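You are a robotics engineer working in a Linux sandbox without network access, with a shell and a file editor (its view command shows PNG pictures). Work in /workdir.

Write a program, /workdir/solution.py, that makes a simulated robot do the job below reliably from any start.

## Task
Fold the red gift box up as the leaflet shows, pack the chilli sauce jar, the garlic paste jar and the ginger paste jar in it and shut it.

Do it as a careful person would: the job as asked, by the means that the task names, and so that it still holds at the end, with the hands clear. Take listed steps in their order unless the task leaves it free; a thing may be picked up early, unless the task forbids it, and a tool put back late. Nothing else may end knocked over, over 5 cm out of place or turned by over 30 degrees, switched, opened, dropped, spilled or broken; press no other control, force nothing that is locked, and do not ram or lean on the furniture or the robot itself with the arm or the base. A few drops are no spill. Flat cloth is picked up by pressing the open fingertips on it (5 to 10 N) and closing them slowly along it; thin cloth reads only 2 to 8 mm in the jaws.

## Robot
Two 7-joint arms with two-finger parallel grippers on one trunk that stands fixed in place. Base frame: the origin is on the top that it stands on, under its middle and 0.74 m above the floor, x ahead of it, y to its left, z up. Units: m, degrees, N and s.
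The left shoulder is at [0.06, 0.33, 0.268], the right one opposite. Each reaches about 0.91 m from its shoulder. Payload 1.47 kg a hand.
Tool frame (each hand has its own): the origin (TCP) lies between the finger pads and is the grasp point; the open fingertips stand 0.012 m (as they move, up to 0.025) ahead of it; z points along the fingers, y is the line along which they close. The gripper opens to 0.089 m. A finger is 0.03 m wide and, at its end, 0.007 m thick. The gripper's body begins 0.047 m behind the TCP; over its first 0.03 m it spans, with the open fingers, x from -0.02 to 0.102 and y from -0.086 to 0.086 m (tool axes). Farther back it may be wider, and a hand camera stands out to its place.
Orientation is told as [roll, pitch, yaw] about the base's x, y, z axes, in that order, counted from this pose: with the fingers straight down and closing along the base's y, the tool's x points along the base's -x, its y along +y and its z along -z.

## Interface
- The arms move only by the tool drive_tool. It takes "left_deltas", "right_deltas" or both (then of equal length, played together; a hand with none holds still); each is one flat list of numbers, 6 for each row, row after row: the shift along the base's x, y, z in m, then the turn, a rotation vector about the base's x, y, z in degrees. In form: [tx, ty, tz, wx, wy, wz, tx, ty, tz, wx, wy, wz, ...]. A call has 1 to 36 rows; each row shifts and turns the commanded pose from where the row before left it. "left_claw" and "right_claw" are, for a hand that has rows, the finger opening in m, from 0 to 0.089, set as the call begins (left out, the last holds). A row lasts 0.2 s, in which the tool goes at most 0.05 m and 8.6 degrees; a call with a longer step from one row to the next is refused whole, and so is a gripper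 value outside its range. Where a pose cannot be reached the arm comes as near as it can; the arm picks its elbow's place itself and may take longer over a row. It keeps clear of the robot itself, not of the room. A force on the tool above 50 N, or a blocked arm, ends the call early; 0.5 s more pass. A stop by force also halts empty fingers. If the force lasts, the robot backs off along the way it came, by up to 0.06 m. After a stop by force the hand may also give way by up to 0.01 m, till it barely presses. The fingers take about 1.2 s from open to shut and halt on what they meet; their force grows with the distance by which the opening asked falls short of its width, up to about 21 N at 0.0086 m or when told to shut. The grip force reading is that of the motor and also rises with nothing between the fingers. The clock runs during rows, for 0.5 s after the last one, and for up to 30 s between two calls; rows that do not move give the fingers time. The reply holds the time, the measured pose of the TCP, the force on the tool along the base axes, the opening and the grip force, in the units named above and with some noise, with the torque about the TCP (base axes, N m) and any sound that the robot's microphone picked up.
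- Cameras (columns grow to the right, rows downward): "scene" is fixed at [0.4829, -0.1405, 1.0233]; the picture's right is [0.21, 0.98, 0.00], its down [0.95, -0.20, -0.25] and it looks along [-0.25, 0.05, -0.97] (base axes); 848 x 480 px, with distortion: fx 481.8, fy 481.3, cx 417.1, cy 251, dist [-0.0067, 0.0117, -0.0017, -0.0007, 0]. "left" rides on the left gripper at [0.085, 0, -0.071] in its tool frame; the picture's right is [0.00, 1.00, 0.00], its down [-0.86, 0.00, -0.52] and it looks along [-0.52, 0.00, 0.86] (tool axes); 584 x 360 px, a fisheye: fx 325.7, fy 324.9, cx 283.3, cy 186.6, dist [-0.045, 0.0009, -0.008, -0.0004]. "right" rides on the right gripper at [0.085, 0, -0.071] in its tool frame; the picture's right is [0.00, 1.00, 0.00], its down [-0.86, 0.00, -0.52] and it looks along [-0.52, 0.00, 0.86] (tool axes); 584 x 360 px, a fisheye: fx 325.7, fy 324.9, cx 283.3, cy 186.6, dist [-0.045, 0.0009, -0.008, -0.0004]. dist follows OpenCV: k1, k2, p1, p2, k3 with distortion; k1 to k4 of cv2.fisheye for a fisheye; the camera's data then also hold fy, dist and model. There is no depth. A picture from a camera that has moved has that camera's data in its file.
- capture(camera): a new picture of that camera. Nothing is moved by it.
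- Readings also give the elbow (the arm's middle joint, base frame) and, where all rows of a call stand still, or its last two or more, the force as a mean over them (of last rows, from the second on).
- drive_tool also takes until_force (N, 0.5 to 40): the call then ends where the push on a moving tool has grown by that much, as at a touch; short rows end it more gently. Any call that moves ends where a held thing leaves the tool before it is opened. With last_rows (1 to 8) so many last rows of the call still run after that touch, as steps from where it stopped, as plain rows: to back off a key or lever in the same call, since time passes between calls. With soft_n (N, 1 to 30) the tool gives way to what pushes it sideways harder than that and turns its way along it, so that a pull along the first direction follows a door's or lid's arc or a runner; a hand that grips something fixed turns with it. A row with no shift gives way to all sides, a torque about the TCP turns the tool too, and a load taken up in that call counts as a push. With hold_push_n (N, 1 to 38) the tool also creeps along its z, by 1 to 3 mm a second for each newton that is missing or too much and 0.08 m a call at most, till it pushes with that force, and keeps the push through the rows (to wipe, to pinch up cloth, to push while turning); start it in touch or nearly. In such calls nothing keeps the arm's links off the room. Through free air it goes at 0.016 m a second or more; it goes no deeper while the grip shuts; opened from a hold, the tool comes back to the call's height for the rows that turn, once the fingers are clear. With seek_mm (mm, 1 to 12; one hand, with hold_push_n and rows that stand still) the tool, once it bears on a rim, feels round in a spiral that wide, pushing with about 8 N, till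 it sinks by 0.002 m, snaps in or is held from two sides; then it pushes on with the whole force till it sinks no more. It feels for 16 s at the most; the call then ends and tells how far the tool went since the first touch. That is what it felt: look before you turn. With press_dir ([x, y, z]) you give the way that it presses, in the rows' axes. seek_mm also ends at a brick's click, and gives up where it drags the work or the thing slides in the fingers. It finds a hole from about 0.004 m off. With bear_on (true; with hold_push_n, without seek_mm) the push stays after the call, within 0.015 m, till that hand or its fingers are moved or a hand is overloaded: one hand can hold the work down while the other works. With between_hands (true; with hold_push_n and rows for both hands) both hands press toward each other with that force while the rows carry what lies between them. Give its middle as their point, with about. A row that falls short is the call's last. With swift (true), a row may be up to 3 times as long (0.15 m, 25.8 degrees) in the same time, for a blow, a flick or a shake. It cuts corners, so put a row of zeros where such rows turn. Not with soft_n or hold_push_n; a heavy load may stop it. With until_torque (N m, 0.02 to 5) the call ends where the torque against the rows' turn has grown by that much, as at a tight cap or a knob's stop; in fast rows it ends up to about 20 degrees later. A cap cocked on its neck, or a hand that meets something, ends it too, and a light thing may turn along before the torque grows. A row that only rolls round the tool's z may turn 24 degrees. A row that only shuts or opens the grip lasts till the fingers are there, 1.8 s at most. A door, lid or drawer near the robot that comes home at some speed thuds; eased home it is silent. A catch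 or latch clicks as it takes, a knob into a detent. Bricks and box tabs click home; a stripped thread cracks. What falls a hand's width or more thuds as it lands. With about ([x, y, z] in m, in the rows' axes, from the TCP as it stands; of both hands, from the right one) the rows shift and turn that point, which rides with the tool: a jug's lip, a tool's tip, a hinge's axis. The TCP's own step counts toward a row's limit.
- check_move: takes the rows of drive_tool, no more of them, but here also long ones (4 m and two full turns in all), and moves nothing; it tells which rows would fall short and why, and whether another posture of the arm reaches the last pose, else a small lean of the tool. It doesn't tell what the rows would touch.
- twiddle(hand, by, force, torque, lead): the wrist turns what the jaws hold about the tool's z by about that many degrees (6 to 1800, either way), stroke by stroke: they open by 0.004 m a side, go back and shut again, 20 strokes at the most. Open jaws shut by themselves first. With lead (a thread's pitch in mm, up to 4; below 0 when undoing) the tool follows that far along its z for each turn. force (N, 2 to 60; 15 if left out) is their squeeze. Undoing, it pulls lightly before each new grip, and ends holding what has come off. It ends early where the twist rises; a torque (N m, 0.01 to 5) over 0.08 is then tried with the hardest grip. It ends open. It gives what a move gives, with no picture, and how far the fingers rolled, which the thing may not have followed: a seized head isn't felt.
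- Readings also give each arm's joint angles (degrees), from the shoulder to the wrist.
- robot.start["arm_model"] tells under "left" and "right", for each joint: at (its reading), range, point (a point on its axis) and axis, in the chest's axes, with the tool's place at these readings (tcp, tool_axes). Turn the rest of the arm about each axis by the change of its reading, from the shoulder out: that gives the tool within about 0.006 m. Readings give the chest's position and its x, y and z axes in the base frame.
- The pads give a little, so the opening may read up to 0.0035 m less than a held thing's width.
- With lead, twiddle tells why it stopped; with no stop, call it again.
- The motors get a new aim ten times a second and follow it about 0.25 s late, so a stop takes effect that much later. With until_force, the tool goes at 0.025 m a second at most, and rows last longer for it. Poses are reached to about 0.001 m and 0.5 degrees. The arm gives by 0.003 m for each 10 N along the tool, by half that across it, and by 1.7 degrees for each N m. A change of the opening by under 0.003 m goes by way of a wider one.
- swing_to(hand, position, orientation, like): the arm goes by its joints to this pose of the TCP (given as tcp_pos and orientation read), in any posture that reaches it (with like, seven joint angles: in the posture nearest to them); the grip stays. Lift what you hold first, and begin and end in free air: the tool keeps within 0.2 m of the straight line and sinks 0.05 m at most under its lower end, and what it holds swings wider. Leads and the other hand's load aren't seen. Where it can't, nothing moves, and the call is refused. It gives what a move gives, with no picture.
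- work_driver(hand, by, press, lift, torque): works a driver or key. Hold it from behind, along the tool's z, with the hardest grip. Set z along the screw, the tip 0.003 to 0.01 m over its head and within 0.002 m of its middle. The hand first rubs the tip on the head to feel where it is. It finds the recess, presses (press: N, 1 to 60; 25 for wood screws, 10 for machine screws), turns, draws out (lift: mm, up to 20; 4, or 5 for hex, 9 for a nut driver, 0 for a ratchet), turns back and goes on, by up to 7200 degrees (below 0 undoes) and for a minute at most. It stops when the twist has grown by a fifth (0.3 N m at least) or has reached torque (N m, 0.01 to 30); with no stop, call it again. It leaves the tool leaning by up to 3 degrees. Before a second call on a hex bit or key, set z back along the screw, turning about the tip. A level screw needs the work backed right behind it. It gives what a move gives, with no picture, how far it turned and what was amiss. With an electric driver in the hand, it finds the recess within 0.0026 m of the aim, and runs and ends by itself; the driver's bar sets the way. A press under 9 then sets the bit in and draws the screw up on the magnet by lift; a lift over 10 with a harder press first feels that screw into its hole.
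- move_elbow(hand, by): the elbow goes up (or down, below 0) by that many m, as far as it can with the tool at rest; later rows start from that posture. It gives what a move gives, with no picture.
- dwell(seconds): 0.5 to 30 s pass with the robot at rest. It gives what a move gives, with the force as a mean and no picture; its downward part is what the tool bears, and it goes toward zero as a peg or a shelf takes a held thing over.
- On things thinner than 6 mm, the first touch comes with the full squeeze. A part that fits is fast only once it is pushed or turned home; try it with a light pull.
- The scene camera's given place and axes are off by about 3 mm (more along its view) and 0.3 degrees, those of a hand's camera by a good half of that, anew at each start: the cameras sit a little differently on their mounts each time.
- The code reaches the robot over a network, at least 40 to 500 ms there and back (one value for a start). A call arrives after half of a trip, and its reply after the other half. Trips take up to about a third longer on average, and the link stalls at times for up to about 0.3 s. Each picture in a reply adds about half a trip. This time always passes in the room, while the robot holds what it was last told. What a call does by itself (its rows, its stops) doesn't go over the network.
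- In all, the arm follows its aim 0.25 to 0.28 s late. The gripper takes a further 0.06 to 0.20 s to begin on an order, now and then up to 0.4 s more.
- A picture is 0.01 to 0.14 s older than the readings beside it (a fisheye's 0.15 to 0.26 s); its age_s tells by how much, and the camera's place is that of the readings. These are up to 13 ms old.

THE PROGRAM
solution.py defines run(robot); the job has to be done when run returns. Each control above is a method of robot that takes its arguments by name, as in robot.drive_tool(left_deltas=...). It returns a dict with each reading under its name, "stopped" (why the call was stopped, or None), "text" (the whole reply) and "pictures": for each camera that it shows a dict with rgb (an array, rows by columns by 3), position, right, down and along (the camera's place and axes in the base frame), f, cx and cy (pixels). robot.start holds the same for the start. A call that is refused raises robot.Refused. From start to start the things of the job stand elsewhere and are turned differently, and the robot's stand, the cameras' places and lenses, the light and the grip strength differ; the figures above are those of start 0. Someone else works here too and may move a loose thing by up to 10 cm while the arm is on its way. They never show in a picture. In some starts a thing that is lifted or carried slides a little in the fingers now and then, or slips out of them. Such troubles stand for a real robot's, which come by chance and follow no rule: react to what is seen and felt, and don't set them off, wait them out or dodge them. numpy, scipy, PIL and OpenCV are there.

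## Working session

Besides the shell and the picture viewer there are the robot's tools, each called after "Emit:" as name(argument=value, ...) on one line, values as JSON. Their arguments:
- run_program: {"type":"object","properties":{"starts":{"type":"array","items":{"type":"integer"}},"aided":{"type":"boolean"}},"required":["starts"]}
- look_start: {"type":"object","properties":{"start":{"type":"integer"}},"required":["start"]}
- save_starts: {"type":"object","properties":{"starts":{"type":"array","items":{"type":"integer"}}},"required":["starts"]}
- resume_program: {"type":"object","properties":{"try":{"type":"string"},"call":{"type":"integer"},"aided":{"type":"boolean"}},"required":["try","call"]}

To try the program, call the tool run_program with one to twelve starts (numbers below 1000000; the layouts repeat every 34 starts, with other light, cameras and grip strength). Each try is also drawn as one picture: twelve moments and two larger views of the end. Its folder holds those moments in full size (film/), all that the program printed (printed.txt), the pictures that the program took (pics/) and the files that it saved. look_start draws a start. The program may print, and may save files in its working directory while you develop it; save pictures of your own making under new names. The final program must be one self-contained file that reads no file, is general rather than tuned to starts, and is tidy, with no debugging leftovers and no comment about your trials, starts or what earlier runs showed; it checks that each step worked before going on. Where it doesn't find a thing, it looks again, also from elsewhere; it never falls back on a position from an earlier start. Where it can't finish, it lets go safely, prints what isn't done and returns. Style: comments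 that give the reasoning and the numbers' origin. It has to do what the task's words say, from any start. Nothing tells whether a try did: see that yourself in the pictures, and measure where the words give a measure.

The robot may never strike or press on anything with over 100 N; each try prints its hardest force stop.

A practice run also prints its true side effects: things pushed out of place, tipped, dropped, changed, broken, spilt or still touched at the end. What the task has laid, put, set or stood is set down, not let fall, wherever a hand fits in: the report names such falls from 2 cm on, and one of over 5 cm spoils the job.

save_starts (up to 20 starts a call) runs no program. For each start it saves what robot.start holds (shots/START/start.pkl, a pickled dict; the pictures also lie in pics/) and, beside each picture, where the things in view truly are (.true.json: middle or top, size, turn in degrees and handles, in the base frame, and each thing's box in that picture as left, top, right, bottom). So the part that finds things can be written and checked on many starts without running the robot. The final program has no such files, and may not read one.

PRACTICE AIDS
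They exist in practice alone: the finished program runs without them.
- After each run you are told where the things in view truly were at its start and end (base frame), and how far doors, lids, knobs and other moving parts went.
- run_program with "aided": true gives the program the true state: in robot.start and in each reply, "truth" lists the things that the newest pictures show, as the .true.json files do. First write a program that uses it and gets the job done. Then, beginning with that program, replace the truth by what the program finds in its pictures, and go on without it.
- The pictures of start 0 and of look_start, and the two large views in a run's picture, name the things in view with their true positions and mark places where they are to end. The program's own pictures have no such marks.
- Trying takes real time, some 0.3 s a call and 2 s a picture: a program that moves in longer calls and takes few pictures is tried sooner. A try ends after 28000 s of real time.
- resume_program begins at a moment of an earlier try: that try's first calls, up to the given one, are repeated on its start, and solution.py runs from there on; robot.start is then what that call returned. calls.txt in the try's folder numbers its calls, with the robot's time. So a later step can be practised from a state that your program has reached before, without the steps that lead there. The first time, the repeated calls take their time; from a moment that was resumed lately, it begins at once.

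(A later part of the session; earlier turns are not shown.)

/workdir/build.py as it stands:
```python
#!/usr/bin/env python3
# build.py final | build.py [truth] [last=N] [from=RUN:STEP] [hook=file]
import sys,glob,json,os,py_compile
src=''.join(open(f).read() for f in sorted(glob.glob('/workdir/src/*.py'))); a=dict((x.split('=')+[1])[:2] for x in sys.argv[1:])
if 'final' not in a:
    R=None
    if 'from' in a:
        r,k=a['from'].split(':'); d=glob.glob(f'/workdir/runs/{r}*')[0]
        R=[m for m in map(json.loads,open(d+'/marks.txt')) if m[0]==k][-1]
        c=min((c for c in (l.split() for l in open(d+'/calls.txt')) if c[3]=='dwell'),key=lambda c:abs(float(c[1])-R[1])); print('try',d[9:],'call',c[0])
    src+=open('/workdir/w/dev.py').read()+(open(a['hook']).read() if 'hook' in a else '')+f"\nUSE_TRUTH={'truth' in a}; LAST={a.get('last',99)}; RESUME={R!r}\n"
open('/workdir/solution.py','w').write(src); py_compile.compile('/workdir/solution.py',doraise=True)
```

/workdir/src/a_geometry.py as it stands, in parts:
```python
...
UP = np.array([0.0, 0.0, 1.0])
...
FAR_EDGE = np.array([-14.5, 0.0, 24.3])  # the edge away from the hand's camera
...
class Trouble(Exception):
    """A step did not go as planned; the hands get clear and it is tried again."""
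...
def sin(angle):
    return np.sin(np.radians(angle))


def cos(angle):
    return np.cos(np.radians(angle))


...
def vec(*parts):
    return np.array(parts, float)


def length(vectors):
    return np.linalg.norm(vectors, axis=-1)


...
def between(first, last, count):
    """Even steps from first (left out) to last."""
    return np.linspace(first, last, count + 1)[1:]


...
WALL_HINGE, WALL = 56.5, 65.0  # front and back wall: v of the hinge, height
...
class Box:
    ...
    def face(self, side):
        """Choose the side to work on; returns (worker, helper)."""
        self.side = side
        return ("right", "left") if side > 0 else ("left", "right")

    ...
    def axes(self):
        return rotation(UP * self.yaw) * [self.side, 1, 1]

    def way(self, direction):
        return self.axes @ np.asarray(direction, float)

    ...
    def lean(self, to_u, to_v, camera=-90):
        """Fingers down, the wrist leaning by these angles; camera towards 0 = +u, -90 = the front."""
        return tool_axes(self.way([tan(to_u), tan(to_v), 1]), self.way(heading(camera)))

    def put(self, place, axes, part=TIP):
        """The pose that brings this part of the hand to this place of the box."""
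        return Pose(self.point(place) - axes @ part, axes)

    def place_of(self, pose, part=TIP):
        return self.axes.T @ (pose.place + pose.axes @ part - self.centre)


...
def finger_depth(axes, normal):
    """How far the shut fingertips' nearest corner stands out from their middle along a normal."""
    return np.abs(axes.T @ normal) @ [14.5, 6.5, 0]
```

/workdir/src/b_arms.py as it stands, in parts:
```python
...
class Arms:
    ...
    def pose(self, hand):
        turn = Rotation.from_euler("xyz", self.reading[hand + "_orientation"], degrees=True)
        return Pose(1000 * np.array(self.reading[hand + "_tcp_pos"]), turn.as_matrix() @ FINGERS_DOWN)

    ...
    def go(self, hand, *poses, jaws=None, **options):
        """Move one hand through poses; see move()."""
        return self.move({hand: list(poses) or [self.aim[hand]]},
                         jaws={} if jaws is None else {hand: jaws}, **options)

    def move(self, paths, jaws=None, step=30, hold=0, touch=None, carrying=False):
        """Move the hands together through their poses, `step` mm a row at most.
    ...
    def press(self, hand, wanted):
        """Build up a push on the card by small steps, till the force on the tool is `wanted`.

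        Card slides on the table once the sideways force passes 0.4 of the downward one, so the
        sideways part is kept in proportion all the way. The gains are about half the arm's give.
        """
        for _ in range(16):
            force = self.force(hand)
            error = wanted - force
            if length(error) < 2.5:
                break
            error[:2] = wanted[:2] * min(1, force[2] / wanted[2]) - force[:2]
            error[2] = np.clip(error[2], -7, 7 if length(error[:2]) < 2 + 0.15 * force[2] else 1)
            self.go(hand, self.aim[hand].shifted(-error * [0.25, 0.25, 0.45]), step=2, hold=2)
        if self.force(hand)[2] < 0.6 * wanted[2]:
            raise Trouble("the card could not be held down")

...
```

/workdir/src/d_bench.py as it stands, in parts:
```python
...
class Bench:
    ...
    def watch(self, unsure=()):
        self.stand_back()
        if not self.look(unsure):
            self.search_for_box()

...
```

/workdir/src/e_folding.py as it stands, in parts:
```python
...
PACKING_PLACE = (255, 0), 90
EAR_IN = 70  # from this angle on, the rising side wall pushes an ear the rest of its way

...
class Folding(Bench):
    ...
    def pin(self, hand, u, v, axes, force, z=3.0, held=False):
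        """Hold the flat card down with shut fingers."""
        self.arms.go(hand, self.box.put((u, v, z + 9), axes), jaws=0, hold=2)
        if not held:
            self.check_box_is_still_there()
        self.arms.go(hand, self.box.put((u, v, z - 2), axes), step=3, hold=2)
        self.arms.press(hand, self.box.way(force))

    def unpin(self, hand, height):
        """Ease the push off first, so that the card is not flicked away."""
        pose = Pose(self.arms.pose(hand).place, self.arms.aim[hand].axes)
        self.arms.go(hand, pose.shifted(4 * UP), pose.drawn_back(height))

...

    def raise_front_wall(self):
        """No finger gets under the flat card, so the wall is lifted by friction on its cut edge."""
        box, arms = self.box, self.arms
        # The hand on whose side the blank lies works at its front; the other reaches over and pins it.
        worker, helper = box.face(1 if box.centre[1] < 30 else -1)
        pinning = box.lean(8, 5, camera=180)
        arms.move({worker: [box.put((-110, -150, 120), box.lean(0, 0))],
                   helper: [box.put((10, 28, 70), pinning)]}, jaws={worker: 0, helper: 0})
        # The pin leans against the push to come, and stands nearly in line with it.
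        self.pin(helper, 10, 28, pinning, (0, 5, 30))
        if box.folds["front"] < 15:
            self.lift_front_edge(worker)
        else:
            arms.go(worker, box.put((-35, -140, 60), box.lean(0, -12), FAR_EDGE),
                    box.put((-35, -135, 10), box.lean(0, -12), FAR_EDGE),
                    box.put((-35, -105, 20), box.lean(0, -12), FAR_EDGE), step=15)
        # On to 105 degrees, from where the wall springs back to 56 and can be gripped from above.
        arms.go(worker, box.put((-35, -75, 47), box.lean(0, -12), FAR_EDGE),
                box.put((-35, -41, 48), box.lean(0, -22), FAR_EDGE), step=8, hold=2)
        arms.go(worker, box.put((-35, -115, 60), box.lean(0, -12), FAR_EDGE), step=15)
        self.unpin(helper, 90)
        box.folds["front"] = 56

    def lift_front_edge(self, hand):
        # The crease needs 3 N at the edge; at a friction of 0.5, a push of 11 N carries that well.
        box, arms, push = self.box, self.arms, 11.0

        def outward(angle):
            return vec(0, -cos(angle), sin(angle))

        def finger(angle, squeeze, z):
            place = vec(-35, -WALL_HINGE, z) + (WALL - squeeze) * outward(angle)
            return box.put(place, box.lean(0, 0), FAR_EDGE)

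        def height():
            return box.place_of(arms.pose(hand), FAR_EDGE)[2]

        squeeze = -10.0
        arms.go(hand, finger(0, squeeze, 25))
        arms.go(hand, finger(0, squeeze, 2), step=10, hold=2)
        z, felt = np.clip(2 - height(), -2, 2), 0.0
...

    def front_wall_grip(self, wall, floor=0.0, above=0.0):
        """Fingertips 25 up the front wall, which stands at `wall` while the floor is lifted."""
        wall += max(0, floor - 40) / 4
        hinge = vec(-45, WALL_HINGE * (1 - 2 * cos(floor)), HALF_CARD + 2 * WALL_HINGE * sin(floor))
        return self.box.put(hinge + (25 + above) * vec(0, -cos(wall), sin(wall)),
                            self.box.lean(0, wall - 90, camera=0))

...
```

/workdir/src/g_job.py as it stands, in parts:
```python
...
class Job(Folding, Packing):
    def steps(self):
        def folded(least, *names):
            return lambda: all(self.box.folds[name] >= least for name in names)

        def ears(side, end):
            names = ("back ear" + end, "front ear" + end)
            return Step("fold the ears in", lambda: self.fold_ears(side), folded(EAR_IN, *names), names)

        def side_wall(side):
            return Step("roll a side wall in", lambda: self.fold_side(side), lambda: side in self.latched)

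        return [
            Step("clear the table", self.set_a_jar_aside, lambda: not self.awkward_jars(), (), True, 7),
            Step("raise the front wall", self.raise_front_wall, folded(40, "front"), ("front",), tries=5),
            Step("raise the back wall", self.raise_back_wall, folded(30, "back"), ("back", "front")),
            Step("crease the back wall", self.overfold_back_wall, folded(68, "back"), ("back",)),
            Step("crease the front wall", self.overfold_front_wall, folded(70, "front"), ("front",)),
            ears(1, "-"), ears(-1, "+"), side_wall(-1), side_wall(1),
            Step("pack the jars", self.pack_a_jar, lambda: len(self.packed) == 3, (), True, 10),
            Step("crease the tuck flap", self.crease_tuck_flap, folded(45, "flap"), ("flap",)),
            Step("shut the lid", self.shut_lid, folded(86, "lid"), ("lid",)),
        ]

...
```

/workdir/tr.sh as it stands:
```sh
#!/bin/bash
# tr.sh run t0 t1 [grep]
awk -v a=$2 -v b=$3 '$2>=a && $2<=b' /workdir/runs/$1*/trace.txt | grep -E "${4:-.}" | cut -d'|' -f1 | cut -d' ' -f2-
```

```bash
cd /workdir && ls runs | tail -5; cat runs/051_start0/printed.txt | cut -c1-220; ls runs/051_start0; ./tr.sh 052_start23 222 330 | cut -c1-140 | head -60
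```

```text
049_start7
050_start0
051_start0
052_start12
052_start23
[36s] survey: box 251,-59,88  ey0.37
jars [[97, 223], [310, 214], [270, -418]]
[97s] 0 clear the table: box 251,-59,88  ey0.43
  jars [[256, 416], [269, 345], [270, -418]] []
[141s] 1 raise the front wall: box 251,-58,88 f=55 ey0.32
  STOP 175.8 stopped in row 4 (left hand): the force on the tool passed its limit at 54 N (the readings
raise the back wall: stopped in row 4 (left hand): the force on the tool passed its limit at 54 N (the readings are from after the stop); the commanded pose is now the measured one
  STOP 265.3 stopped in row 1 (left hand): the arm was blocked (forearm on something outside); the comm
raise the back wall: stopped in row 1 (left hand): the arm was blocked (forearm on something outside); the commanded pose is now the measured one
while getting clear: the right hand fell 8 mm short
[276s] 2 raise the back wall: box 280,-40,90 f=27 ey0.46
  STOP 294.7 stopped in row 11 (left hand): the arm was blocked (forearm on something outside); the com
crease the back wall: stopped in row 11 (left hand): the arm was blocked (forearm on something outside); the commanded pose is now the measured one
while getting clear: the right hand fell 11 mm short
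  STOP 322.0 stopped in row 11 (left hand): the arm was blocked (forearm on something outside); the com
crease the back wall: stopped in row 11 (left hand): the arm was blocked (forearm on something outside); the commanded pose is now the measured one
while getting clear: the right hand fell 12 mm short
  STOP 351.7 stopped in row 11 (left hand): the arm was blocked (forearm on something outside); the com
crease the back wall: stopped in row 11 (left hand): the arm was blocked (forearm on something outside); the commanded pose is now the measured one
while getting clear: the right hand fell 13 mm short
  STOP 382.6 stopped in row 11 (left hand): the arm was blocked (forearm on something outside); the com
crease the back wall: stopped in row 11 (left hand): the arm was blocked (forearm on something outside); the commanded pose is now the measured one
while getting clear: the right hand fell 11 mm short
[392s] FAILED at 3: it did not work in several tries: box 280,-40,90 f=26 ey0.45
calls 254 cpu 2
calls.txt
film
film.png
looks.pkl
marks.txt
pics
printed.txt
solution.py
222 stand_back<watch L*385,149,255 F0,0,0 w0.0 R*384,-149,255 F-0,0,0 w0.1 ey298,-335  
223 mark<<module> L 385,149,255 F-0,-0,0 w0.0 R 384,-149,255 F-0,-0,0 w0.1 ey296,-335  
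226 raise_back_wall<<module> L*331,288,238 F0,-0,1 w0.0 R 384,-149,255 F0,-0,-0 w0.1 ey317,-335  
229 take_hold<raise_back_wall L 331,288,238 F-0,0,0 w0.0 R*202,-219,99 F0,0,-0 w43.6 ey315,-444  
233 take_hold<raise_back_wall L 331,288,238 F0,0,-0 w0.0 R*186,-205,49 F0,-0,-1 w43.6 ey315,-429  
236 pinch<take_hold L 331,288,238 F0,-0,0 w0.0 R*187,-205,52 F-1,0,6 w2.7 ey315,-429  
242 slide_box<raise_back_wall L 331,288,238 F0,0,-0 w0.0 R*417,-6,48 F-0,0,0 w2.7 ey315,-176  
244 raise_back_wall<<module> L*231,59,81 F-1,0,-0 w0.0 R 417,-6,49 F0,-0,1 w2.7 ey316,-178  
246 pin<raise_back_wall L*231,60,32 F0,-0,-1 w0.0 R 417,-6,49 F1,-0,1 w2.7 ey269,-180  
248 pin<raise_back_wall L*232,58,26 F-6,9,28 w0.0 R 417,-6,49 F0,-0,2 w2.7 ey257,-180  
249 press<pin L*232,58,27 F1,0,7 w0.0 R 418,-6,49 F0,-0,2 w2.7 ey258,-180  
251 press<pin L*232,58,27 F-1,2,17 w0.0 R 417,-6,49 F0,-0,2 w2.7 ey258,-180  
252 press<pin L*232,58,26 F-2,2,21 w0.0 R 417,-6,49 F0,-1,2 w2.7 ey258,-180  
253 press<pin L*232,58,27 F2,-2,9 w0.0 R 417,-6,49 F0,-0,2 w2.7 ey260,-178  
254 press<pin L*232,58,26 F-0,5,26 w0.0 R 417,-6,49 F-0,0,2 w2.7 ey257,-178  
256 press<pin L*231,59,27 F2,-3,8 w0.0 R 417,-6,49 F-0,0,1 w2.7 ey261,-177  
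257 press<pin L*232,59,26 F-3,-0,16 w0.0 R 417,-6,49 F-1,1,1 w2.7 ey262,-177  
258 press<pin L*231,59,26 F-2,2,21 w0.0 R 417,-6,49 F-0,0,2 w2.7 ey256,-177  
260 press<pin L*231,59,26 F1,-0,15 w0.0 R 417,-6,49 F-1,0,2 w2.7 ey259,-177  
261 press<pin L*231,59,26 F-2,2,21 w0.0 R 417,-6,49 F-1,0,2 w2.7 ey261,-177  
262 press<pin L*231,59,26 F-1,-1,14 w0.0 R 417,-6,49 F-1,0,1 w2.7 ey261,-177  
263 press<pin L*231,59,26 F2,0,17 w0.0 R 417,-6,49 F-1,0,2 w2.7 ey260,-177  
269 raise_back_wall<<module> L 231,59,26 F1,2,19 w0.0 R*302,-6,168 F3,-3,5 w3.2 ey257,-306  
273 raise_back_wall<<module> L 231,59,26 F0,2,20 w0.0 R*384,-6,132 F3,-1,2 w2.9 ey257,-222  
274 unpin<raise_back_wall L*221,58,63 F-0,0,-0 w0.0 R 382,-6,129 F0,0,-0 w2.9 ey304,-218  
277 raise_back_wall<<module> L*301,250,217 F-0,-1,-1 w0.0 R 382,-6,130 F0,0,-1 w2.9 ey283,-218  
280 raise_back_wall<<module> L 301,250,217 F0,0,-0 w0.0 R*418,-6,48 F0,1,1 w2.9 ey282,-174  
282 slide_box<raise_back_wall L 301,250,217 F0,0,-0 w0.0 R*357,-6,50 F2,-1,5 w2.9 ey282,-194  
284 pin_side_flap<raise_back_wall L*255,249,83 F-0,-0,0 w0.0 R 356,-6,50 F2,-0,5 w2.9 ey300,-194  
285 pin<pin_side_flap L*254,249,34 F0,0,-1 w0.0 R 356,-6,50 F1,-0,5 w2.9 ey302,-194  
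287 pin<pin_side_flap L*254,249,28 F-7,2,18 w0.0 R 357,-6,52 F0,-2,10 w2.9 ey306,-194  
288 press<pin L*254,249,28 F-4,0,15 w0.0 R 357,-6,52 F0,-2,9 w2.9 ey301,-194  
290 press<pin L*254,249,28 F-6,2,25 w0.0 R 357,-6,52 F0,-2,9 w2.9 ey303,-194  
291 press<pin L*254,249,28 F-3,-0,23 w0.0 R 357,-6,52 F0,-2,10 w2.9 ey306,-194  
292 press<pin L*254,249,28 F-4,0,26 w0.0 R 357,-6,52 F0,-2,10 w2.9 ey306,-194  
294 press<pin L*254,249,28 F-1,1,25 w0.0 R 357,-6,52 F1,-2,9 w2.9 ey306,-194  
296 raise_back_wall<<module> L 254,249,28 F-1,1,25 w0.0 R*357,-6,52 F1,0,-1 w39.9 ey306,-194  
297 raise_back_wall<<module> L 254,249,28 F-1,1,24 w0.0 R*382,-4,111 F0,0,0 w39.9 ey306,-207  
302 push_back_wall_over<raise_back_wall L 254,249,28 F-1,1,24 w0.0 R*109,-152,214 F1,0,0 w0.0 ey306,-561  
305 push_back_wall_over<raise_back_wall L 254,249,28 F-1,0,23 w0.0 R*68,-94,93 F1,-0,-1 w0.0 ey306,-477  
313 push_back_wall_over<raise_back_wall L 254,249,28 F-1,1,24 w0.0 R*316,-77,117 F-2,-0,0 w0.0 ey306,-338  
314 push_back_wall_over<raise_back_wall L 254,249,28 F-1,1,24 w0.0 R*316,-77,117 F-1,0,1 w0.0 ey306,-340  
319 push_back_wall_over<raise_back_wall L 254,249,28 F-1,1,24 w0.0 R*257,0,66 F-1,0,2 w0.0 ey306,-280  
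321 crush<push_back_wall_over L 254,249,28 F-1,0,24 w0.0 R*264,1,62 F-4,-1,8 w0.0 ey306,-279  
322 crush<push_back_wall_over L 255,249,28 F0,1,23 w0.0 R*270,1,58 F-4,-1,14 w0.0 ey306,-274  
324 crush<push_back_wall_over L 255,249,28 F0,1,24 w0.0 R*272,1,55 F-6,-5,22 w0.0 ey306,-271  
328 push_back_wall_over<raise_back_wall L 255,249,28 F1,1,24 w0.0 R*312,-83,124 F-1,-0,0 w0.0 ey306,-348  
```

```bash
cd /workdir && python3 - <<'E'
import re
p='src/e_folding.py'; s=open(p).read()
a=s.index('    def raise_front_wall(self):'); b=s.index('    def front_wall_grip(')
s=s[:a]+'''    def raise_front_wall(self):
        """No finger gets under the flat card, so the wall is first lifted by friction on its cut edge."""
        box, arms = self.box, self.arms
        # The hand on whose side the blank lies works at its front; the other reaches over and pins it.
        worker, helper = box.face(1 if box.centre[1] < 30 else -1)
        pinning = box.lean(8, 5, camera=180)
        arms.move({worker: [box.put((-90, -160, 120), box.lean(0, 0))],
                   helper: [box.put((12, 28, 70), pinning)]}, jaws={worker: 0, helper: 0})
        # The pin leans against the push to come, and stands in line with it.
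        self.pin(helper, 12, 28, pinning, (0, 6, 30))
        if box.folds["front"] < 13:
            self.lift_front_edge(worker, max(box.folds["front"], 0))

        def finger(v, z, lean):
            return box.put((-35, v, z), box.lean(0, -lean), FAR_EDGE)

        # On from below to 105 degrees, from where the wall springs back to 56 and can be gripped.
        arms.go(worker, finger(-140, 50, 8), finger(-135, 6, 8), step=15)
        arms.go(worker, finger(-121, 6, 8), finger(-112, 19, 10), finger(-98, 33, 12), finger(-75, 45, 12),
                finger(-41, 48, 22), step=7, hold=2)
        arms.go(worker, finger(-115, 60, 12), step=15)
        self.unpin(helper, 90)
        box.folds["front"] = 56

    def lift_front_edge(self, hand, start):
        # The crease needs up to 4.5 N at the edge; at a friction of 0.5, a push of 13 N carries that.
        box, arms, push = self.box, self.arms, 13.0

        def outward(angle):
            return vec(0, -cos(angle), sin(angle))

        def finger(angle, squeeze, z):
            # At u = 17 the finger is beside the wall's thumb notch.
            place = vec(17, -WALL_HINGE, z - WALL * sin(start)) + (WALL - squeeze) * outward(angle)
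            return box.put(place, box.lean(0, 0), FAR_EDGE)

        def height():
            return box.place_of(arms.pose(hand), FAR_EDGE)[2]

        squeeze = -9.0
        arms.go(hand, finger(start, squeeze, 25))
        arms.go(hand, finger(start, squeeze, 2), step=10, hold=2)
        z, felt = np.clip(2 - height(), -2, 2), 0.0
        for _ in range(16):
            squeeze += min(4 if squeeze < -3 else 2.5, max(0.8, (push - felt) / 3))
            arms.go(hand, finger(start, squeeze, z), hold=2)
            force = box.axes.T @ arms.force(hand)
            felt = -force[1] - 0.5 * max(force[2], 0)  # less what may be friction on the table
            if felt > push - 1.5 and height() < 1.3:
                break
            # The fingertip rises as it is loaded, and would ride over the 3 mm edge.
            if height() > 0.6:
                z -= 0.7 * height()
            elif force[2] > 2.5:
                z += 0.2 * force[2]
        for angle in start + vec(11, 22, 33, 42):
            arms.go(hand, *[finger(angle - 11 + a, squeeze, z) for a in between(0, 11, 3)], hold=2)
            felt = arms.force(hand) @ box.way(outward(angle))
            if felt < 3:
                if angle < 40:
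                    raise Trouble("the finger slipped off the front wall's edge")
                break
            squeeze += 0.3 * (push - felt)
        arms.go(hand, finger(angle, -22, z), step=10)

'''+s[b:]
s=s.replace('''        self.arms.go(hand, self.box.put((u, v, z + 9), axes), jaws=0, hold=2)
''','''        z += finger_depth(axes, UP)
        self.arms.go(hand, self.box.put((u, v, z + 9), axes), jaws=0, hold=2)
''')
s=s.replace('''        box, arms = self.box, self.arms
        # The right hand is the worker: behind''','''        box, arms = self.box, self.arms
        if box.folds["front"] < FRONT_UP:
            self.raise_front_wall()
            self.watch(["front"])
        # The right hand is the worker: behind''')
s=s.replace("EAR_IN = 70","FRONT_UP = 48  # from this angle on, open jaws get round the front wall from above\nEAR_IN = 70")
open(p,'w').write(s)
p='src/g_job.py'; s=open(p).read()
s=s.replace('folded(40, "front")','folded(FRONT_UP, "front")')
open(p,'w').write(s)
p='src/b_arms.py'; s=open(p).read()
s=s.replace('''            if length(error) < 2.5:
                break
''','''            if length(error[:2]) < 0.13 * wanted[2] and -0.3 < error[2] / wanted[2] < 0.1:
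                break
''').replace("[0.25, 0.25, 0.45]","[0.2, 0.2, 0.33]")
open(p,'w').write(s)
E
./build.py truth
```

```text
(no output)
```

Emit:
run_program(starts=[12,23,0,14], aided=true)

```text
start 12: the program ran to its end; ended at 509 s after 296 calls; force stops 0; side effects: none; picture: runs/053_start12/film.png
truly, at the start (base frame, m): red gift box middle [0.219, -0.043, 0.002], turned 60.0 degrees; chilli sauce jar middle [0.256, 0.339, 0.02], turned 80.0 degrees; red gift box inside top [0.215, -0.041, 0.003], turned 60.0 degrees; garlic paste jar middle [0.296, 0.213, 0.02], turned -113.0 degrees; ginger paste jar middle [0.28, -0.372, 0.02], turned -31.0 degrees; red gift box right inner wall middle [0.32, 0.132, 0.002], turned to 0.0 degrees (shut 90.0, open 0.0); red gift box right wall top middle [0.302, 0.101, 0.002], turned to 0.0 degrees (shut 90.0, open 0.0); red gift box right outer wall middle [0.284, 0.07, 0.002], turned to -0.0 degrees (shut 90.0, open 0.0); red gift box front wall middle [0.295, -0.088, 0.002], turned to 0.0 degrees (shut 90.0, open 0.0); red gift box right front ear middle [0.355, 0.017, 0.002], turned to -0.0 degrees (shut 90.0, open 0.0); red gift box right back ear middle [0.203, 0.105, 0.002], turned to 0.0 degrees (shut 90.0, open 0.0); red gift box left front ear middle [0.234, -0.191, 0.002], turned to -0.0 degrees (shut 90.0, open 0.0); red gift box right lid wing middle [0.122, 0.142, 0.002], turned to 0.0 degrees (shut 90.0, open 0.0); red gift box left outer wall middle [0.153, -0.156, 0.002], turned to -0.0 degrees (shut 90.0, open 0.0); red gift box back wall middle [0.141, 0.002, 0.002], turned to -0.0 degrees (shut 90.0, open 0.0); red gift box left wall top middle [0.135, -0.187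, 0.002], turned to 0.0 degrees (shut 90.0, open 0.0)
truly, at the end (base frame, m): red gift box middle [0.262, -0.029, 0.002], turned 63.0 degrees; chilli sauce jar middle [0.256, 0.339, 0.02], turned 80.0 degrees; red gift box inside top [0.259, -0.027, 0.003], turned 63.0 degrees; garlic paste jar middle [0.254, 0.414, 0.02], turned -38.0 degrees; ginger paste jar middle [0.28, -0.372, 0.02], turned -31.0 degrees; red gift box right lid wing middle [0.239, 0.108, 0.119], turned to 0.4 degrees (shut 90.0, open 0.0); red gift box front wall middle [0.322, -0.06, 0.032], turned to 70.8 degrees (shut 90.0, open 0.0); red gift box right front ear middle [0.344, 0.036, 0.039], turned to 90.8 degrees (shut 90.0, open 0.0); red gift box left front ear middle [0.254, -0.139, 0.039], turned to 73.8 degrees (shut 90.0, open 0.0); red gift box right inner wall middle [0.355, 0.151, 0.002], turned to 0.2 degrees (shut 90.0, open 0.0); red gift box tuck flap middle [0.172, 0.018, 0.2], turned to -0.0 degrees (shut 90.0, open 0.0); red gift box right back ear middle [0.271, 0.075, 0.038], turned to 87.5 degrees (shut 90.0, open 0.0); red gift box right wall top middle [0.339, 0.119, 0.002], turned to -0.2 degrees (shut 90.0, open 0.0); red gift box right outer wall middle [0.322, 0.088, 0.002], turned to 0.0 degrees (shut 90.0, open 0.0); red gift box lid middle [0.188, 0.01, 0.118], turned to 0.6 degrees (shut 90.0, open 0.0); red gift box left lid wing middle [0.137, -0.089, 0.119], turned to 1.3 degrees (shut 90.0, open 0.0)
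truly, parts that move: red gift box right inner wall turns from 90 (shut) to 0 (open) degrees: 0 at the start, 0 to 0.7 on the way, 0.2 at the end; red gift box right wall top turns from 90 (shut) to 0 (open) degrees: 0 at the start, -0.5 to 0.4 on the way, -0.2 at the end; red gift box right outer wall turns from 90 (shut) to 0 (open) degrees: -0 at the start, -0.3 to 0.6 on the way, 0 at the end; red gift box front wall turns from 90 (shut) to 0 (open) degrees: 0 at the start, -5.7 to 147.1 on the way, 70.8 at the end; red gift box right front ear turns from 90 (shut) to 0 (open) degrees: -0 at the start, -27.9 to 172 on the way, 90.8 at the end; red gift box right back ear turns from 90 (shut) to 0 (open) degrees: 0 at the start, -29.9 to 166.5 on the way, 87.5 at the end; red gift box left front ear turns from 90 (shut) to 0 (open) degrees: -0 at the start, -27.9 to 170.8 on the way, 73.8 at the end; red gift box right lid wing turns from 90 (shut) to 0 (open) degrees: 0 at the start, 0 to 0.5 on the way, 0.4 at the end
[37s] survey: box 219,-43,60  ey0.37
jars [[256, 339], [296, 213], [280, -372]]
[71s] 0 clear the table: box 219,-43,60  ey0.37
  jars [[256, 339], [254, 414], [280, -372]] []
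[124s] 1 raise the front wall: box 219,-43,60 f=55 ey0.35
[251s] 2 raise the back wall: box 284,43,91 be+=-13 f=26 ey0.38
[253s] 3 crease the back wall: box 284,43,91  ey0.32
[296s] 4 crease the front wall: box 281,42,89 f=85 fe+=-10 fe-=-10 ey0.32
[372s] 5 fold the ears in: box 266,30,115 be-=88 f=79 fe+=-10 fe-=90 ey0.33
[450s] 6 fold the ears in: box 263,-29,65 be+=88 f=79 fe+=91 fe-=90 ey0.34
roll a side wall in: a finger landed on the front wall
roll a side wall in: a finger landed on the front wall
roll a side wall in: a finger landed on the front wall
roll a side wall in: a finger landed on the front wall
[508s] FAILED at 7: it did not work in several tries: box 262,-29,63 be+=88 f=71 fe+=91 fe-=74 ey0.32
calls 296 cpu 2

start 23: the program ran to its end; ended at 509 s after 312 calls; force stops 0; side effects: none; picture: runs/053_start23/film.png
truly, at the start (base frame, m): red gift box middle [0.165, -0.139, 0.002], turned 57.0 degrees; chilli sauce jar middle [0.196, 0.246, 0.02], turned -144.0 degrees; red gift box inside top [0.162, -0.137, 0.003], turned 57.0 degrees; garlic paste jar middle [0.261, 0.125, 0.02], turned 47.0 degrees; ginger paste jar middle [0.249, -0.393, 0.02], turned -28.0 degrees; red gift box right front ear middle [0.304, -0.086, 0.002], turned to -0.0 degrees (shut 90.0, open 0.0); red gift box right inner wall middle [0.275, 0.03, 0.002], turned to 0.0 degrees (shut 90.0, open 0.0); red gift box right wall top middle [0.256, 0.001, 0.002], turned to 0.0 degrees (shut 90.0, open 0.0); red gift box right outer wall middle [0.237, -0.029, 0.002], turned to -0.0 degrees (shut 90.0, open 0.0); red gift box left front ear middle [0.173, -0.287, 0.002], turned to -0.0 degrees (shut 90.0, open 0.0); red gift box front wall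 middle [0.24, -0.187, 0.002], turned to 0.0 degrees (shut 90.0, open 0.0)
truly, at the end (base frame, m): red gift box middle [0.267, -0.038, 0.002], turned 60.0 degrees; chilli sauce jar middle [0.255, 0.415, 0.02], turned -159.0 degrees; red gift box inside top [0.264, -0.036, 0.003], turned 60.0 degrees; garlic paste jar middle [0.268, 0.346, 0.02], turned 92.0 degrees; ginger paste jar middle [0.249, -0.393, 0.02], turned -28.0 degrees; red gift box right lid wing middle [0.246, 0.102, 0.118], turned to 0.3 degrees (shut 90.0, open 0.0); red gift box front wall middle [0.325, -0.071, 0.032], turned to 71.2 degrees (shut 90.0, open 0.0); red gift box left front ear middle [0.254, -0.147, 0.039], turned to 75.2 degrees (shut 90.0, open 0.0); red gift box right front ear middle [0.352, 0.023, 0.039], turned to 89.5 degrees (shut 90.0, open 0.0); red gift box right inner wall middle [0.368, 0.137, 0.001], turned to 0.3 degrees (shut 90.0, open 0.0); red gift box right back ear middle [0.28, 0.066, 0.038], turned to 87.6 degrees (shut 90.0, open 0.0); red gift box tuck flap middle [0.172, 0.017, 0.198], turned to -0.0 degrees (shut 90.0, open 0.0); red gift box right wall top middle [0.35, 0.107, 0.002], turned to -0.3 degrees (shut 90.0, open 0.0); red gift box right outer wall middle [0.332, 0.076, 0.002], turned to -0.0 degrees (shut 90.0, open 0.0); red gift box lid middle [0.191, 0.006, 0.117], turned to 0.4 degrees (shut 90.0, open 0.0); red gift box left lid wing middle [0.136, -0.091, 0.118], turned to 1.3 degrees (shut 90.0, open 0.0)
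truly, parts that move: red gift box right front ear turns from 90 (shut) to 0 (open) degrees: -0 at the start, -20.9 to 170.6 on the way, 89.5 at the end; red gift box right inner wall turns from 90 (shut) to 0 (open) degrees: 0 at the start, 0 to 0.8 on the way, 0.3 at the end; red gift box right wall top turns from 90 (shut) to 0 (open) degrees: 0 at the start, -0.5 to 0.4 on the way, -0.3 at the end; red gift box right outer wall turns from 90 (shut) to 0 (open) degrees: -0 at the start, -0.2 to 0.4 on the way, -0 at the end; red gift box left front ear turns from 90 (shut) to 0 (open) degrees: -0 at the start, -20.9 to 170.5 on the way, 75.2 at the end; red gift box front wall turns from 90 (shut) to 0 (open) degrees: 0 at the start, -4.9 to 144.4 on the way, 71.2 at the end; red gift box left outer wall turns from 90 (shut) to 0 (open) degrees: -0 at the start, -0 to 0.6 on the way, 0.5 at the end; red gift box left wall top turns from 90 (shut) to 0 (open) degrees: 0 at the start, 0 to 0.1 on the way, 0 at the end
[36s] survey: box 165,-139,57  ey0.38
jars [[196, 246], [261, 125], [249, -393]]
[99s] 0 clear the table: box 165,-139,57  ey0.37
  jars [[255, 415], [268, 346], [249, -393]] []
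[150s] 1 raise the front wall: box 166,-139,57 f=54 ey0.32
[274s] 2 raise the back wall: box 289,41,92 f=27 ey0.36
[276s] 3 crease the back wall: box 289,41,92  ey0.31
[314s] 4 crease the front wall: box 286,41,90 be+=-10 f=83 fe+=-6 fe-=-6 ey0.31
[384s] 5 fold the ears in: box 266,30,115 be-=88 f=77 fe+=-6 fe-=90 ey0.33
[456s] 6 fold the ears in: box 265,-30,65 be+=88 f=78 fe+=90 fe-=89 ey0.33
roll a side wall in: a finger landed on the front wall
roll a side wall in: a finger landed on the front wall
roll a side wall in: a finger landed on the front wall
roll a side wall in: a finger landed on the front wall
[508s] FAILED at 7: it did not work in several tries: box 267,-38,60 be+=88 f=71 fe+=90 fe-=75 ey0.31
calls 312 cpu 2

start 0: the program ran to its end; ended at 664 s after 419 calls; force stops 1, the hardest at 56 N; side effects: none; picture: runs/053_start0/film.png
truly, at the start (base frame, m): red gift box middle [0.251, -0.059, 0.002], turned 88.0 degrees; chilli sauce jar middle [0.097, 0.223, 0.02], turned 16.0 degrees; red gift box inside top [0.247, -0.058, 0.003], turned 88.0 degrees; garlic paste jar middle [0.31, 0.214, 0.02], turned 159.0 degrees; ginger paste jar middle [0.27, -0.418, 0.02], turned 119.0 degrees; red gift box right front ear middle [0.344, 0.058, 0.002], turned to -0.0 degrees (shut 90.0, open 0.0); red gift box left front ear middle [0.334, -0.182, 0.002], turned to -0.0 degrees (shut 90.0, open 0.0); red gift box right inner wall middle [0.26, 0.143, 0.002], turned to 0.0 degrees (shut 90.0, open 0.0); red gift box left inner wall middle [0.242, -0.261, 0.002], turned to 0.0 degrees (shut 90.0, open 0.0); red gift box left wall top middle [0.244, -0.225, 0.002], turned to 0.0 degrees (shut 90.0, open 0.0); red gift box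 right wall top middle [0.258, 0.108, 0.002], turned to 0.0 degrees (shut 90.0, open 0.0); red gift box left outer wall middle [0.245, -0.189, 0.002], turned to -0.0 degrees (shut 90.0, open 0.0); red gift box right outer wall middle [0.257, 0.072, 0.002], turned to -0.0 degrees (shut 90.0, open 0.0); red gift box front wall middle [0.34, -0.062, 0.002], turned to 0.0 degrees (shut 90.0, open 0.0); red gift box left back ear middle [0.158, -0.175, 0.002], turned to 0.0 degrees (shut 90.0, open 0.0); red gift box right back ear middle [0.169, 0.065, 0.002], turned to 0.0 degrees (shut 90.0, open 0.0)
truly, at the end (base frame, m): red gift box middle [0.266, -0.038, 0.002], turned 61.0 degrees; chilli sauce jar middle [0.255, 0.415, 0.02], turned 46.0 degrees; red gift box inside top [0.262, -0.036, 0.003], turned 61.0 degrees; garlic paste jar middle [0.269, 0.345, 0.02], turned -171.0 degrees; ginger paste jar middle [0.27, -0.418, 0.02], turned 119.0 degrees; red gift box right lid wing middle [0.245, 0.101, 0.118], turned to 0.4 degrees (shut 90.0, open 0.0); red gift box front wall middle [0.325, -0.072, 0.032], turned to 69.3 degrees (shut 90.0, open 0.0); red gift box right front ear middle [0.351, 0.023, 0.04], turned to 90.2 degrees (shut 90.0, open 0.0); red gift box left front ear middle [0.255, -0.149, 0.039], turned to 74.3 degrees (shut 90.0, open 0.0); red gift box right inner wall middle [0.365, 0.138, 0.002], turned to 0.3 degrees (shut 90.0, open 0.0); red gift box right back ear middle [0.278, 0.065, 0.038], turned to 87.5 degrees (shut 90.0, open 0.0); red gift box tuck flap middle [0.173, 0.014, 0.199], turned to -0.0 degrees (shut 90.0, open 0.0); red gift box right wall top middle [0.348, 0.107, 0.002], turned to -0.3 degrees (shut 90.0, open 0.0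); red gift box right outer wall middle [0.33, 0.076, 0.002], turned to 0.0 degrees (shut 90.0, open 0.0); red gift box lid middle [0.191, 0.004, 0.118], turned to 0.5 degrees (shut 90.0, open 0.0); red gift box left lid wing middle [0.137, -0.093, 0.118], turned to 1.3 degrees (shut 90.0, open 0.0)
truly, parts that move: red gift box right front ear turns from 90 (shut) to 0 (open) degrees: -0 at the start, -25.6 to 172 on the way, 90.2 at the end; red gift box left front ear turns from 90 (shut) to 0 (open) degrees: -0 at the start, -25.6 to 170.1 on the way, 74.3 at the end; red gift box right inner wall turns from 90 (shut) to 0 (open) degrees: 0 at the start, 0 to 0.8 on the way, 0.3 at the end; red gift box left inner wall turns from 90 (shut) to 0 (open) degrees: 0 at the start, 0 to 0 on the way, -0 at the end; red gift box left wall top turns from 90 (shut) to 0 (open) degrees: 0 at the start, 0 to 0.1 on the way, -0 at the end; red gift box right wall top turns from 90 (shut) to 0 (open) degrees: 0 at the start, -0.6 to 0.2 on the way, -0.3 at the end; red gift box left outer wall turns from 90 (shut) to 0 (open) degrees: -0 at the start, -0 to 0.5 on the way, 0.4 at the end; red gift box right outer wall turns from 90 (shut) to 0 (open) degrees: -0 at the start, -0.2 to 0.2 on the way, 0 at the end
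[36s] survey: box 251,-59,88  ey0.37
jars [[97, 223], [310, 214], [270, -418]]
[97s] 0 clear the table: box 251,-59,88  ey0.43
  jars [[255, 415], [269, 345], [270, -418]] []
[151s] 1 raise the front wall: box 251,-59,88 f=54 ey0.32
raise the back wall: the card could not be held down
  STOP 237.9 stopped in row 4 (left hand): the force on the tool passed its limit at 56 N (the readings
raise the back wall: stopped in row 4 (left hand): the force on the tool passed its limit at 56 N (the readings are from after the stop); the commanded pose is now the measured one
raise the back wall: the card could not be held down
[432s] 2 raise the back wall: box 288,40,91 f=28 ey0.42
[434s] 3 crease the back wall: box 288,40,91  ey0.32
[470s] 4 crease the front wall: box 284,40,89 be+=-11 f=82 fe+=-9 fe-=-9 ey0.32
[541s] 5 fold the ears in: box 265,30,115 be-=88 f=77 fe+=-9 fe-=89 ey0.34
[613s] 6 fold the ears in: box 264,-30,65 be+=88 f=73 fe+=90 fe-=89 ey0.33
roll a side wall in: a finger landed on the front wall
roll a side wall in: a finger landed on the front wall
roll a side wall in: a finger landed on the front wall
roll a side wall in: a finger landed on the front wall
[664s] FAILED at 7: it did not work in several tries: box 266,-38,61 be+=88 f=69 fe+=90 fe-=74 ey0.32
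calls 419 cpu 3

start 14: the program ran to its end; ended at 41 s after 26 calls; force stops 0; side effects: none; picture: runs/053_start14/film.png
truly, at the start (base frame, m): red gift box middle [0.233, 0.119, 0.002], turned 97.0 degrees; chilli sauce jar middle [0.304, 0.372, 0.02], turned -8.0 degrees; red gift box inside top [0.229, 0.118, 0.003], turned 97.0 degrees; garlic paste jar middle [-0.013, 0.45, 0.02], turned 78.0 degrees; ginger paste jar middle [0.009, -0.091, 0.02], turned -55.0 degrees; red gift box left front ear middle [0.334, 0.011, 0.002], turned to -0.0 degrees (shut 90.0, open 0.0); red gift box front wall middle [0.321, 0.13, 0.002], turned to 0.0 degrees (shut 90.0, open 0.0); red gift box left outer wall middle [0.249, -0.011, 0.002], turned to -0.0 degrees (shut 90.0, open 0.0); red gift box left wall top middle [0.253, -0.047, 0.002], turned to 0.0 degrees (shut 90.0, open 0.0); red gift box left inner wall middle [0.258, -0.082, 0.002], turned to 0.0 degrees (shut 90.0, open 0.0); red gift box right front ear middle [0.305, 0.249, 0.002], turned to -0.0 degrees (shut 90.0, open 0.0); red gift box left back ear middle [0.161, -0.011, 0.002], turned to 0.0 degrees (shut 90.0, open 0.0); red gift box right outer wall middle [0.217, 0.249, 0.002], turned to -0.0 degrees (shut 90.0, open 0.0); red gift box back wall middle [0.144, 0.108, 0.002], turned to -0.0 degrees (shut 90.0, open 0.0); red gift box right inner wall middle [0.208, 0.319, 0.002], turned to 0.0 degrees (shut 90.0, open 0.0); red gift box right wall top middle [0.212, 0.284, 0.002], turned to 0.0 degrees (shut 90.0, open 0.0)
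truly, at the end (base frame, m): red gift box middle [0.233, 0.119, 0.002], turned 97.0 degrees; chilli sauce jar middle [0.304, 0.372, 0.02], turned -8.0 degrees; red gift box inside top [0.229, 0.118, 0.003], turned 97.0 degrees; ginger paste jar middle [0.009, -0.091, 0.02], turned -55.0 degrees; red gift box right front ear middle [0.305, 0.249, 0.002], turned to -0.0 degrees (shut 90.0, open 0.0); red gift box right wall top middle [0.212, 0.284, 0.002], turned to 0.0 degrees (shut 90.0, open 0.0); red gift box right inner wall middle [0.208, 0.319, 0.002], turned to 0.0 degrees (shut 90.0, open 0.0); red gift box right outer wall middle [0.217, 0.249, 0.002], turned to -0.0 degrees (shut 90.0, open 0.0); red gift box front wall middle [0.321, 0.13, 0.002], turned to 0.0 degrees (shut 90.0, open 0.0); red gift box left inner wall middle [0.258, -0.082, 0.002], turned to 0.0 degrees (shut 90.0, open 0.0); red gift box right back ear middle [0.131, 0.227, 0.002], turned to 0.0 degrees (shut 90.0, open 0.0); red gift box left wall top middle [0.253, -0.047, 0.002], turned to 0.0 degrees (shut 90.0, open 0.0); red gift box left front ear middle [0.334, 0.011, 0.002], turned to -0.0 degrees (shut 90.0, open 0.0); red gift box back wall middle [0.144, 0.108, 0.002], turned to -0.0 degrees (shut 90.0, open 0.0); red gift box left outer wall middle [0.249, -0.011, 0.002], turned to -0.0 degrees (shut 90.0, open 0.0); red gift box right lid wing middle [0.044, 0.207, 0.002], turned to 0.0 degrees (shut 90.0, open 0.0)
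truly, parts that move: red gift box left front ear turns from 90 (shut) to 0 (open) degrees: -0 at the start, -0 to -0 on the way, -0 at the end; red gift box front wall turns from 90 (shut) to 0 (open) degrees: 0 at the start, 0 to 0 on the way, 0 at the end; red gift box left outer wall turns from 90 (shut) to 0 (open) degrees: -0 at the start, -0 to -0 on the way, -0 at the end; red gift box left wall top turns from 90 (shut) to 0 (open) degrees: 0 at the start, 0 to 0 on the way, 0 at the end; red gift box left inner wall turns from 90 (shut) to 0 (open) degrees: 0 at the start, 0 to 0 on the way, 0 at the end; red gift box right front ear turns from 90 (shut) to 0 (open) degrees: -0 at the start, -0 to -0 on the way, -0 at the end; red gift box left back ear turns from 90 (shut) to 0 (open) degrees: 0 at the start, 0 to 0 on the way, 0 at the end; red gift box right outer wall turns from 90 (shut) to 0 (open) degrees: -0 at the start, -0 to -0 on the way, -0 at the end
[34s] survey: box 233,119,97  ey0.37
jars [[304, 372], [-13, 450], [9, -91]]
[41s] FAILED at 0: no way was found to set a jar aside: box 233,119,97  ey0.35
calls 26 cpu 1
```

```bash
cd /workdir; ./tr.sh 053_start0 165 245 | cut -c1-140; echo; ./tr.sh 053_start12 450 470 | cut -c1-190; grep -n "def side\|def hold_front\|68" w/steps.py | head
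```

```text
165 pinch<take_hold L 331,289,240 F-0,-0,-0 w0.0 R*324,-106,51 F-2,0,7 w2.5 ey368,-284  
169 slide_box<raise_back_wall L 331,289,240 F-0,-0,-1 w0.0 R*422,-5,51 F-2,-3,7 w3.0 ey368,-226  
171 raise_back_wall<<module> L*230,59,82 F0,-0,1 w0.0 R 422,-5,51 F-2,-1,6 w3.0 ey330,-226  
173 pin<raise_back_wall L*231,59,36 F0,-0,-1 w0.0 R 422,-4,51 F-1,-2,7 w3.0 ey288,-226  
174 pin<raise_back_wall L*232,58,26 F-4,8,20 w0.0 R 422,-4,51 F-2,-2,6 w3.0 ey278,-226  
176 press<pin L*231,58,27 F-1,-0,6 w0.0 R 422,-4,51 F-2,-2,7 w3.0 ey276,-226  
177 press<pin L*232,58,26 F-9,13,38 w0.0 R 422,-4,51 F-1,-2,6 w3.0 ey275,-226  
178 press<pin L*230,60,27 F1,-2,5 w0.0 R 422,-4,51 F-1,-2,7 w3.0 ey280,-226  
180 press<pin L*230,60,27 F1,-2,5 w0.0 R 422,-4,51 F-1,-2,7 w3.0 ey280,-226  
181 press<pin L*230,60,26 F-10,11,37 w0.0 R 422,-4,51 F-1,-2,6 w3.0 ey277,-226  
182 press<pin L*228,62,27 F1,-2,4 w0.0 R 422,-4,51 F-1,-2,7 w3.0 ey280,-226  
184 press<pin L*228,62,26 F-5,5,22 w0.0 R 422,-4,51 F-2,-2,7 w3.0 ey280,-226  
185 press<pin L*228,62,26 F0,-0,10 w0.0 R 422,-4,51 F-2,-2,7 w3.0 ey277,-226  
187 press<pin L*228,62,26 F-10,8,35 w0.0 R 422,-4,51 F-1,-2,6 w3.0 ey279,-226  
188 press<pin L*226,63,27 F2,-3,7 w0.0 R 422,-4,51 F-2,-2,7 w3.0 ey279,-226  
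189 press<pin L*226,63,26 F-1,-0,12 w0.0 R 422,-4,51 F-1,-1,6 w3.0 ey280,-226  
191 press<pin L*226,63,26 F-5,8,30 w0.0 R 422,-4,51 F-1,-2,6 w3.0 ey280,-226  
192 press<pin L*225,64,27 F3,-3,6 w0.0 R 422,-4,51 F-1,-1,7 w3.0 ey284,-226  
193 press<pin L*225,64,27 F-1,-2,10 w0.0 R 422,-4,51 F-1,-2,7 w3.0 ey281,-226  
195 press<pin L*226,64,26 F-8,12,41 w0.0 R 422,-4,51 F-1,-2,7 w3.0 ey278,-226  
196 press<pin L*225,65,27 F4,-3,8 w0.0 R 422,-4,51 F-1,-1,7 w3.0 ey283,-226  
198 get_clear<<module> L*222,67,27 F1,-2,4 w0.0 R 422,-4,51 F-1,-2,7 w3.0 ey286,-226  
200 get_clear<<module> L*197,66,112 F-1,0,1 w0.0 R 422,-4,51 F-1,-1,6 w3.0 ey386,-226  
201 get_clear<<module> L*197,65,170 F1,0,0 w0.0 R 422,-4,51 F-2,-1,6 w3.0 ey422,-226  
203 get_clear<<module> L 197,65,169 F0,-0,-0 w0.0 R*422,-5,49 F-0,0,0 w28.1 ey420,-229  
206 get_clear<<module> L 197,65,169 F-0,-0,0 w0.0 R*458,-5,134 F0,0,1 w28.1 ey420,-238  
206 get_clear<<module> L 197,65,169 F-0,0,-0 w0.0 R*458,-5,170 F0,0,0 w28.1 ey420,-244  
210 stand_back<watch L*387,149,254 F0,-0,0 w0.0 R*386,-149,255 F0,-0,0 w28.1 ey318,-327  
214 raise_back_wall<<module> L*330,288,239 F-0,-1,-1 w0.0 R 386,-149,255 F0,0,-0 w28.1 ey372,-326  
218 take_hold<raise_back_wall L 330,288,239 F-0,0,-0 w0.0 R*440,-7,99 F0,0,-0 w44.0 ey371,-239  
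221 take_hold<raise_back_wall L 330,288,239 F-0,0,0 w0.0 R*418,-7,48 F-1,-0,1 w44.0 ey371,-231  
224 pinch<take_hold L 330,288,239 F0,0,0 w0.0 R*419,-5,51 F-1,0,5 w2.9 ey371,-231  
225 slide_box<raise_back_wall L 330,288,239 F-0,-0,0 w0.0 R*421,-5,51 F-3,-0,8 w2.9 ey371,-231  
228 raise_back_wall<<module> L*231,58,82 F-0,-0,-1 w0.0 R 421,-5,51 F-2,-2,6 w3.5 ey333,-231  
229 pin<raise_back_wall L*231,59,36 F0,-0,-0 w0.0 R 421,-5,51 F-2,-1,7 w2.6 ey288,-231  
231 pin<raise_back_wall L*232,59,27 F-3,4,9 w0.0 R 421,-5,51 F-2,-1,7 w3.3 ey280,-231  
232 press<pin L*232,59,27 F-2,2,9 w0.0 R 421,-5,51 F-2,-1,7 w3.3 ey280,-231  
234 press<pin L*232,59,26 F-8,15,38 w0.0 R 421,-5,51 F-2,-0,7 w3.3 ey278,-231  
236 press<pin L*231,61,27 F1,-3,4 w0.0 R 421,-5,51 F-2,-1,7 w3.3 ey282,-231  
237 press<pin L*231,61,27 F2,-1,6 w0.0 R 421,-5,51 F-2,-0,7 w3.3 ey282,-231  
238 press<pin L*231,60,26 F-13,17,49 w0.0 R 421,-5,51 F-2,-0,6 w2.9 ey278,-231 stopped in row 4 (left hand): the force on the tool passed i 
240 get_clear<<module> L*230,60,28 F0,0,0 w0.0 R 421,-5,51 F0,-0,0 w2.9 ey280,-231  
242 get_clear<<module> L*205,60,111 F-0,-0,0 w0.0 R 421,-5,51 F-0,-0,0 w2.9 ey375,-231  
243 get_clear<<module> L*204,60,169 F-1,0,0 w0.0 R 421,-5,51 F0,1,-0 w2.9 ey407,-231  
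245 get_clear<<module> L 204,60,169 F-0,-0,0 w0.0 R*422,-5,53 F0,0,-0 w28.2 ey407,-231  

450 stand_back<watch L*386,149,256 F-0,0,0 w0.0 R*386,-150,254 F0,-0,0 w0.0 ey317,-317  
452 mark<<module> L 386,149,256 F-0,-0,-0 w0.0 R 386,-150,253 F-0,-0,0 w0.0 ey317,-317  
455 take_hold<fold_side L 386,149,256 F0,0,-0 w0.0 R*286,-116,102 F-0,0,-0 w43.5 ey316,-323  
458 take_hold<fold_side L 386,149,256 F-0,-1,-0 w0.0 R*287,-116,89 F1,-0,2 w43.8 ey318,-320 stopped in row 2 (right hand): the force on the tool changed 
460 get_clear<<module> L 386,149,256 F-0,-0,-0 w0.0 R*287,-116,91 F0,0,0 w43.4 ey318,-324  
462 get_clear<<module> L 386,149,256 F0,-1,0 w0.0 R*290,-118,179 F-0,0,1 w43.4 ey318,-345  
463 get_clear<<module> L 386,149,256 F0,-0,-0 w0.0 R*290,-118,179 F0,0,-0 w43.4 ey318,-345  
465 stand_back<watch L*385,150,254 F-0,-0,0 w0.0 R*382,-150,256 F0,-0,0 w43.4 ey318,-320  
466 settle<stand_back L 385,150,255 F0,0,-0 w0.0 R*385,-150,254 F0,-0,-0 w43.4 ey318,-321  
470 take_hold<fold_side L 385,150,255 F-0,0,0 w0.0 R*287,-116,102 F0,0,-0 w43.4 ey318,-326  
30:PSI=68
125:def side_pose(m): return [0.275,0,0],90+12*m
127:    A,B=b.mirror(b.m); R=b.R(0,-2,0); g=lambda up:b.at((68,-57.5-up*0.03,48+up),R,(0,0,0))
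129:def side(b,pivot):
147:        u=-92.5+d*cos(a)+1.5*sin(a); z=68.5-d*sin(a)+1.5*cos(a); w=u+100.7
223:    W=lambda w,l=-3,hw=None,out=0,lean=30,r=36,s=68,bw=84:wings_at(b,w,l,hw,out,lean,r,s,bw)
```

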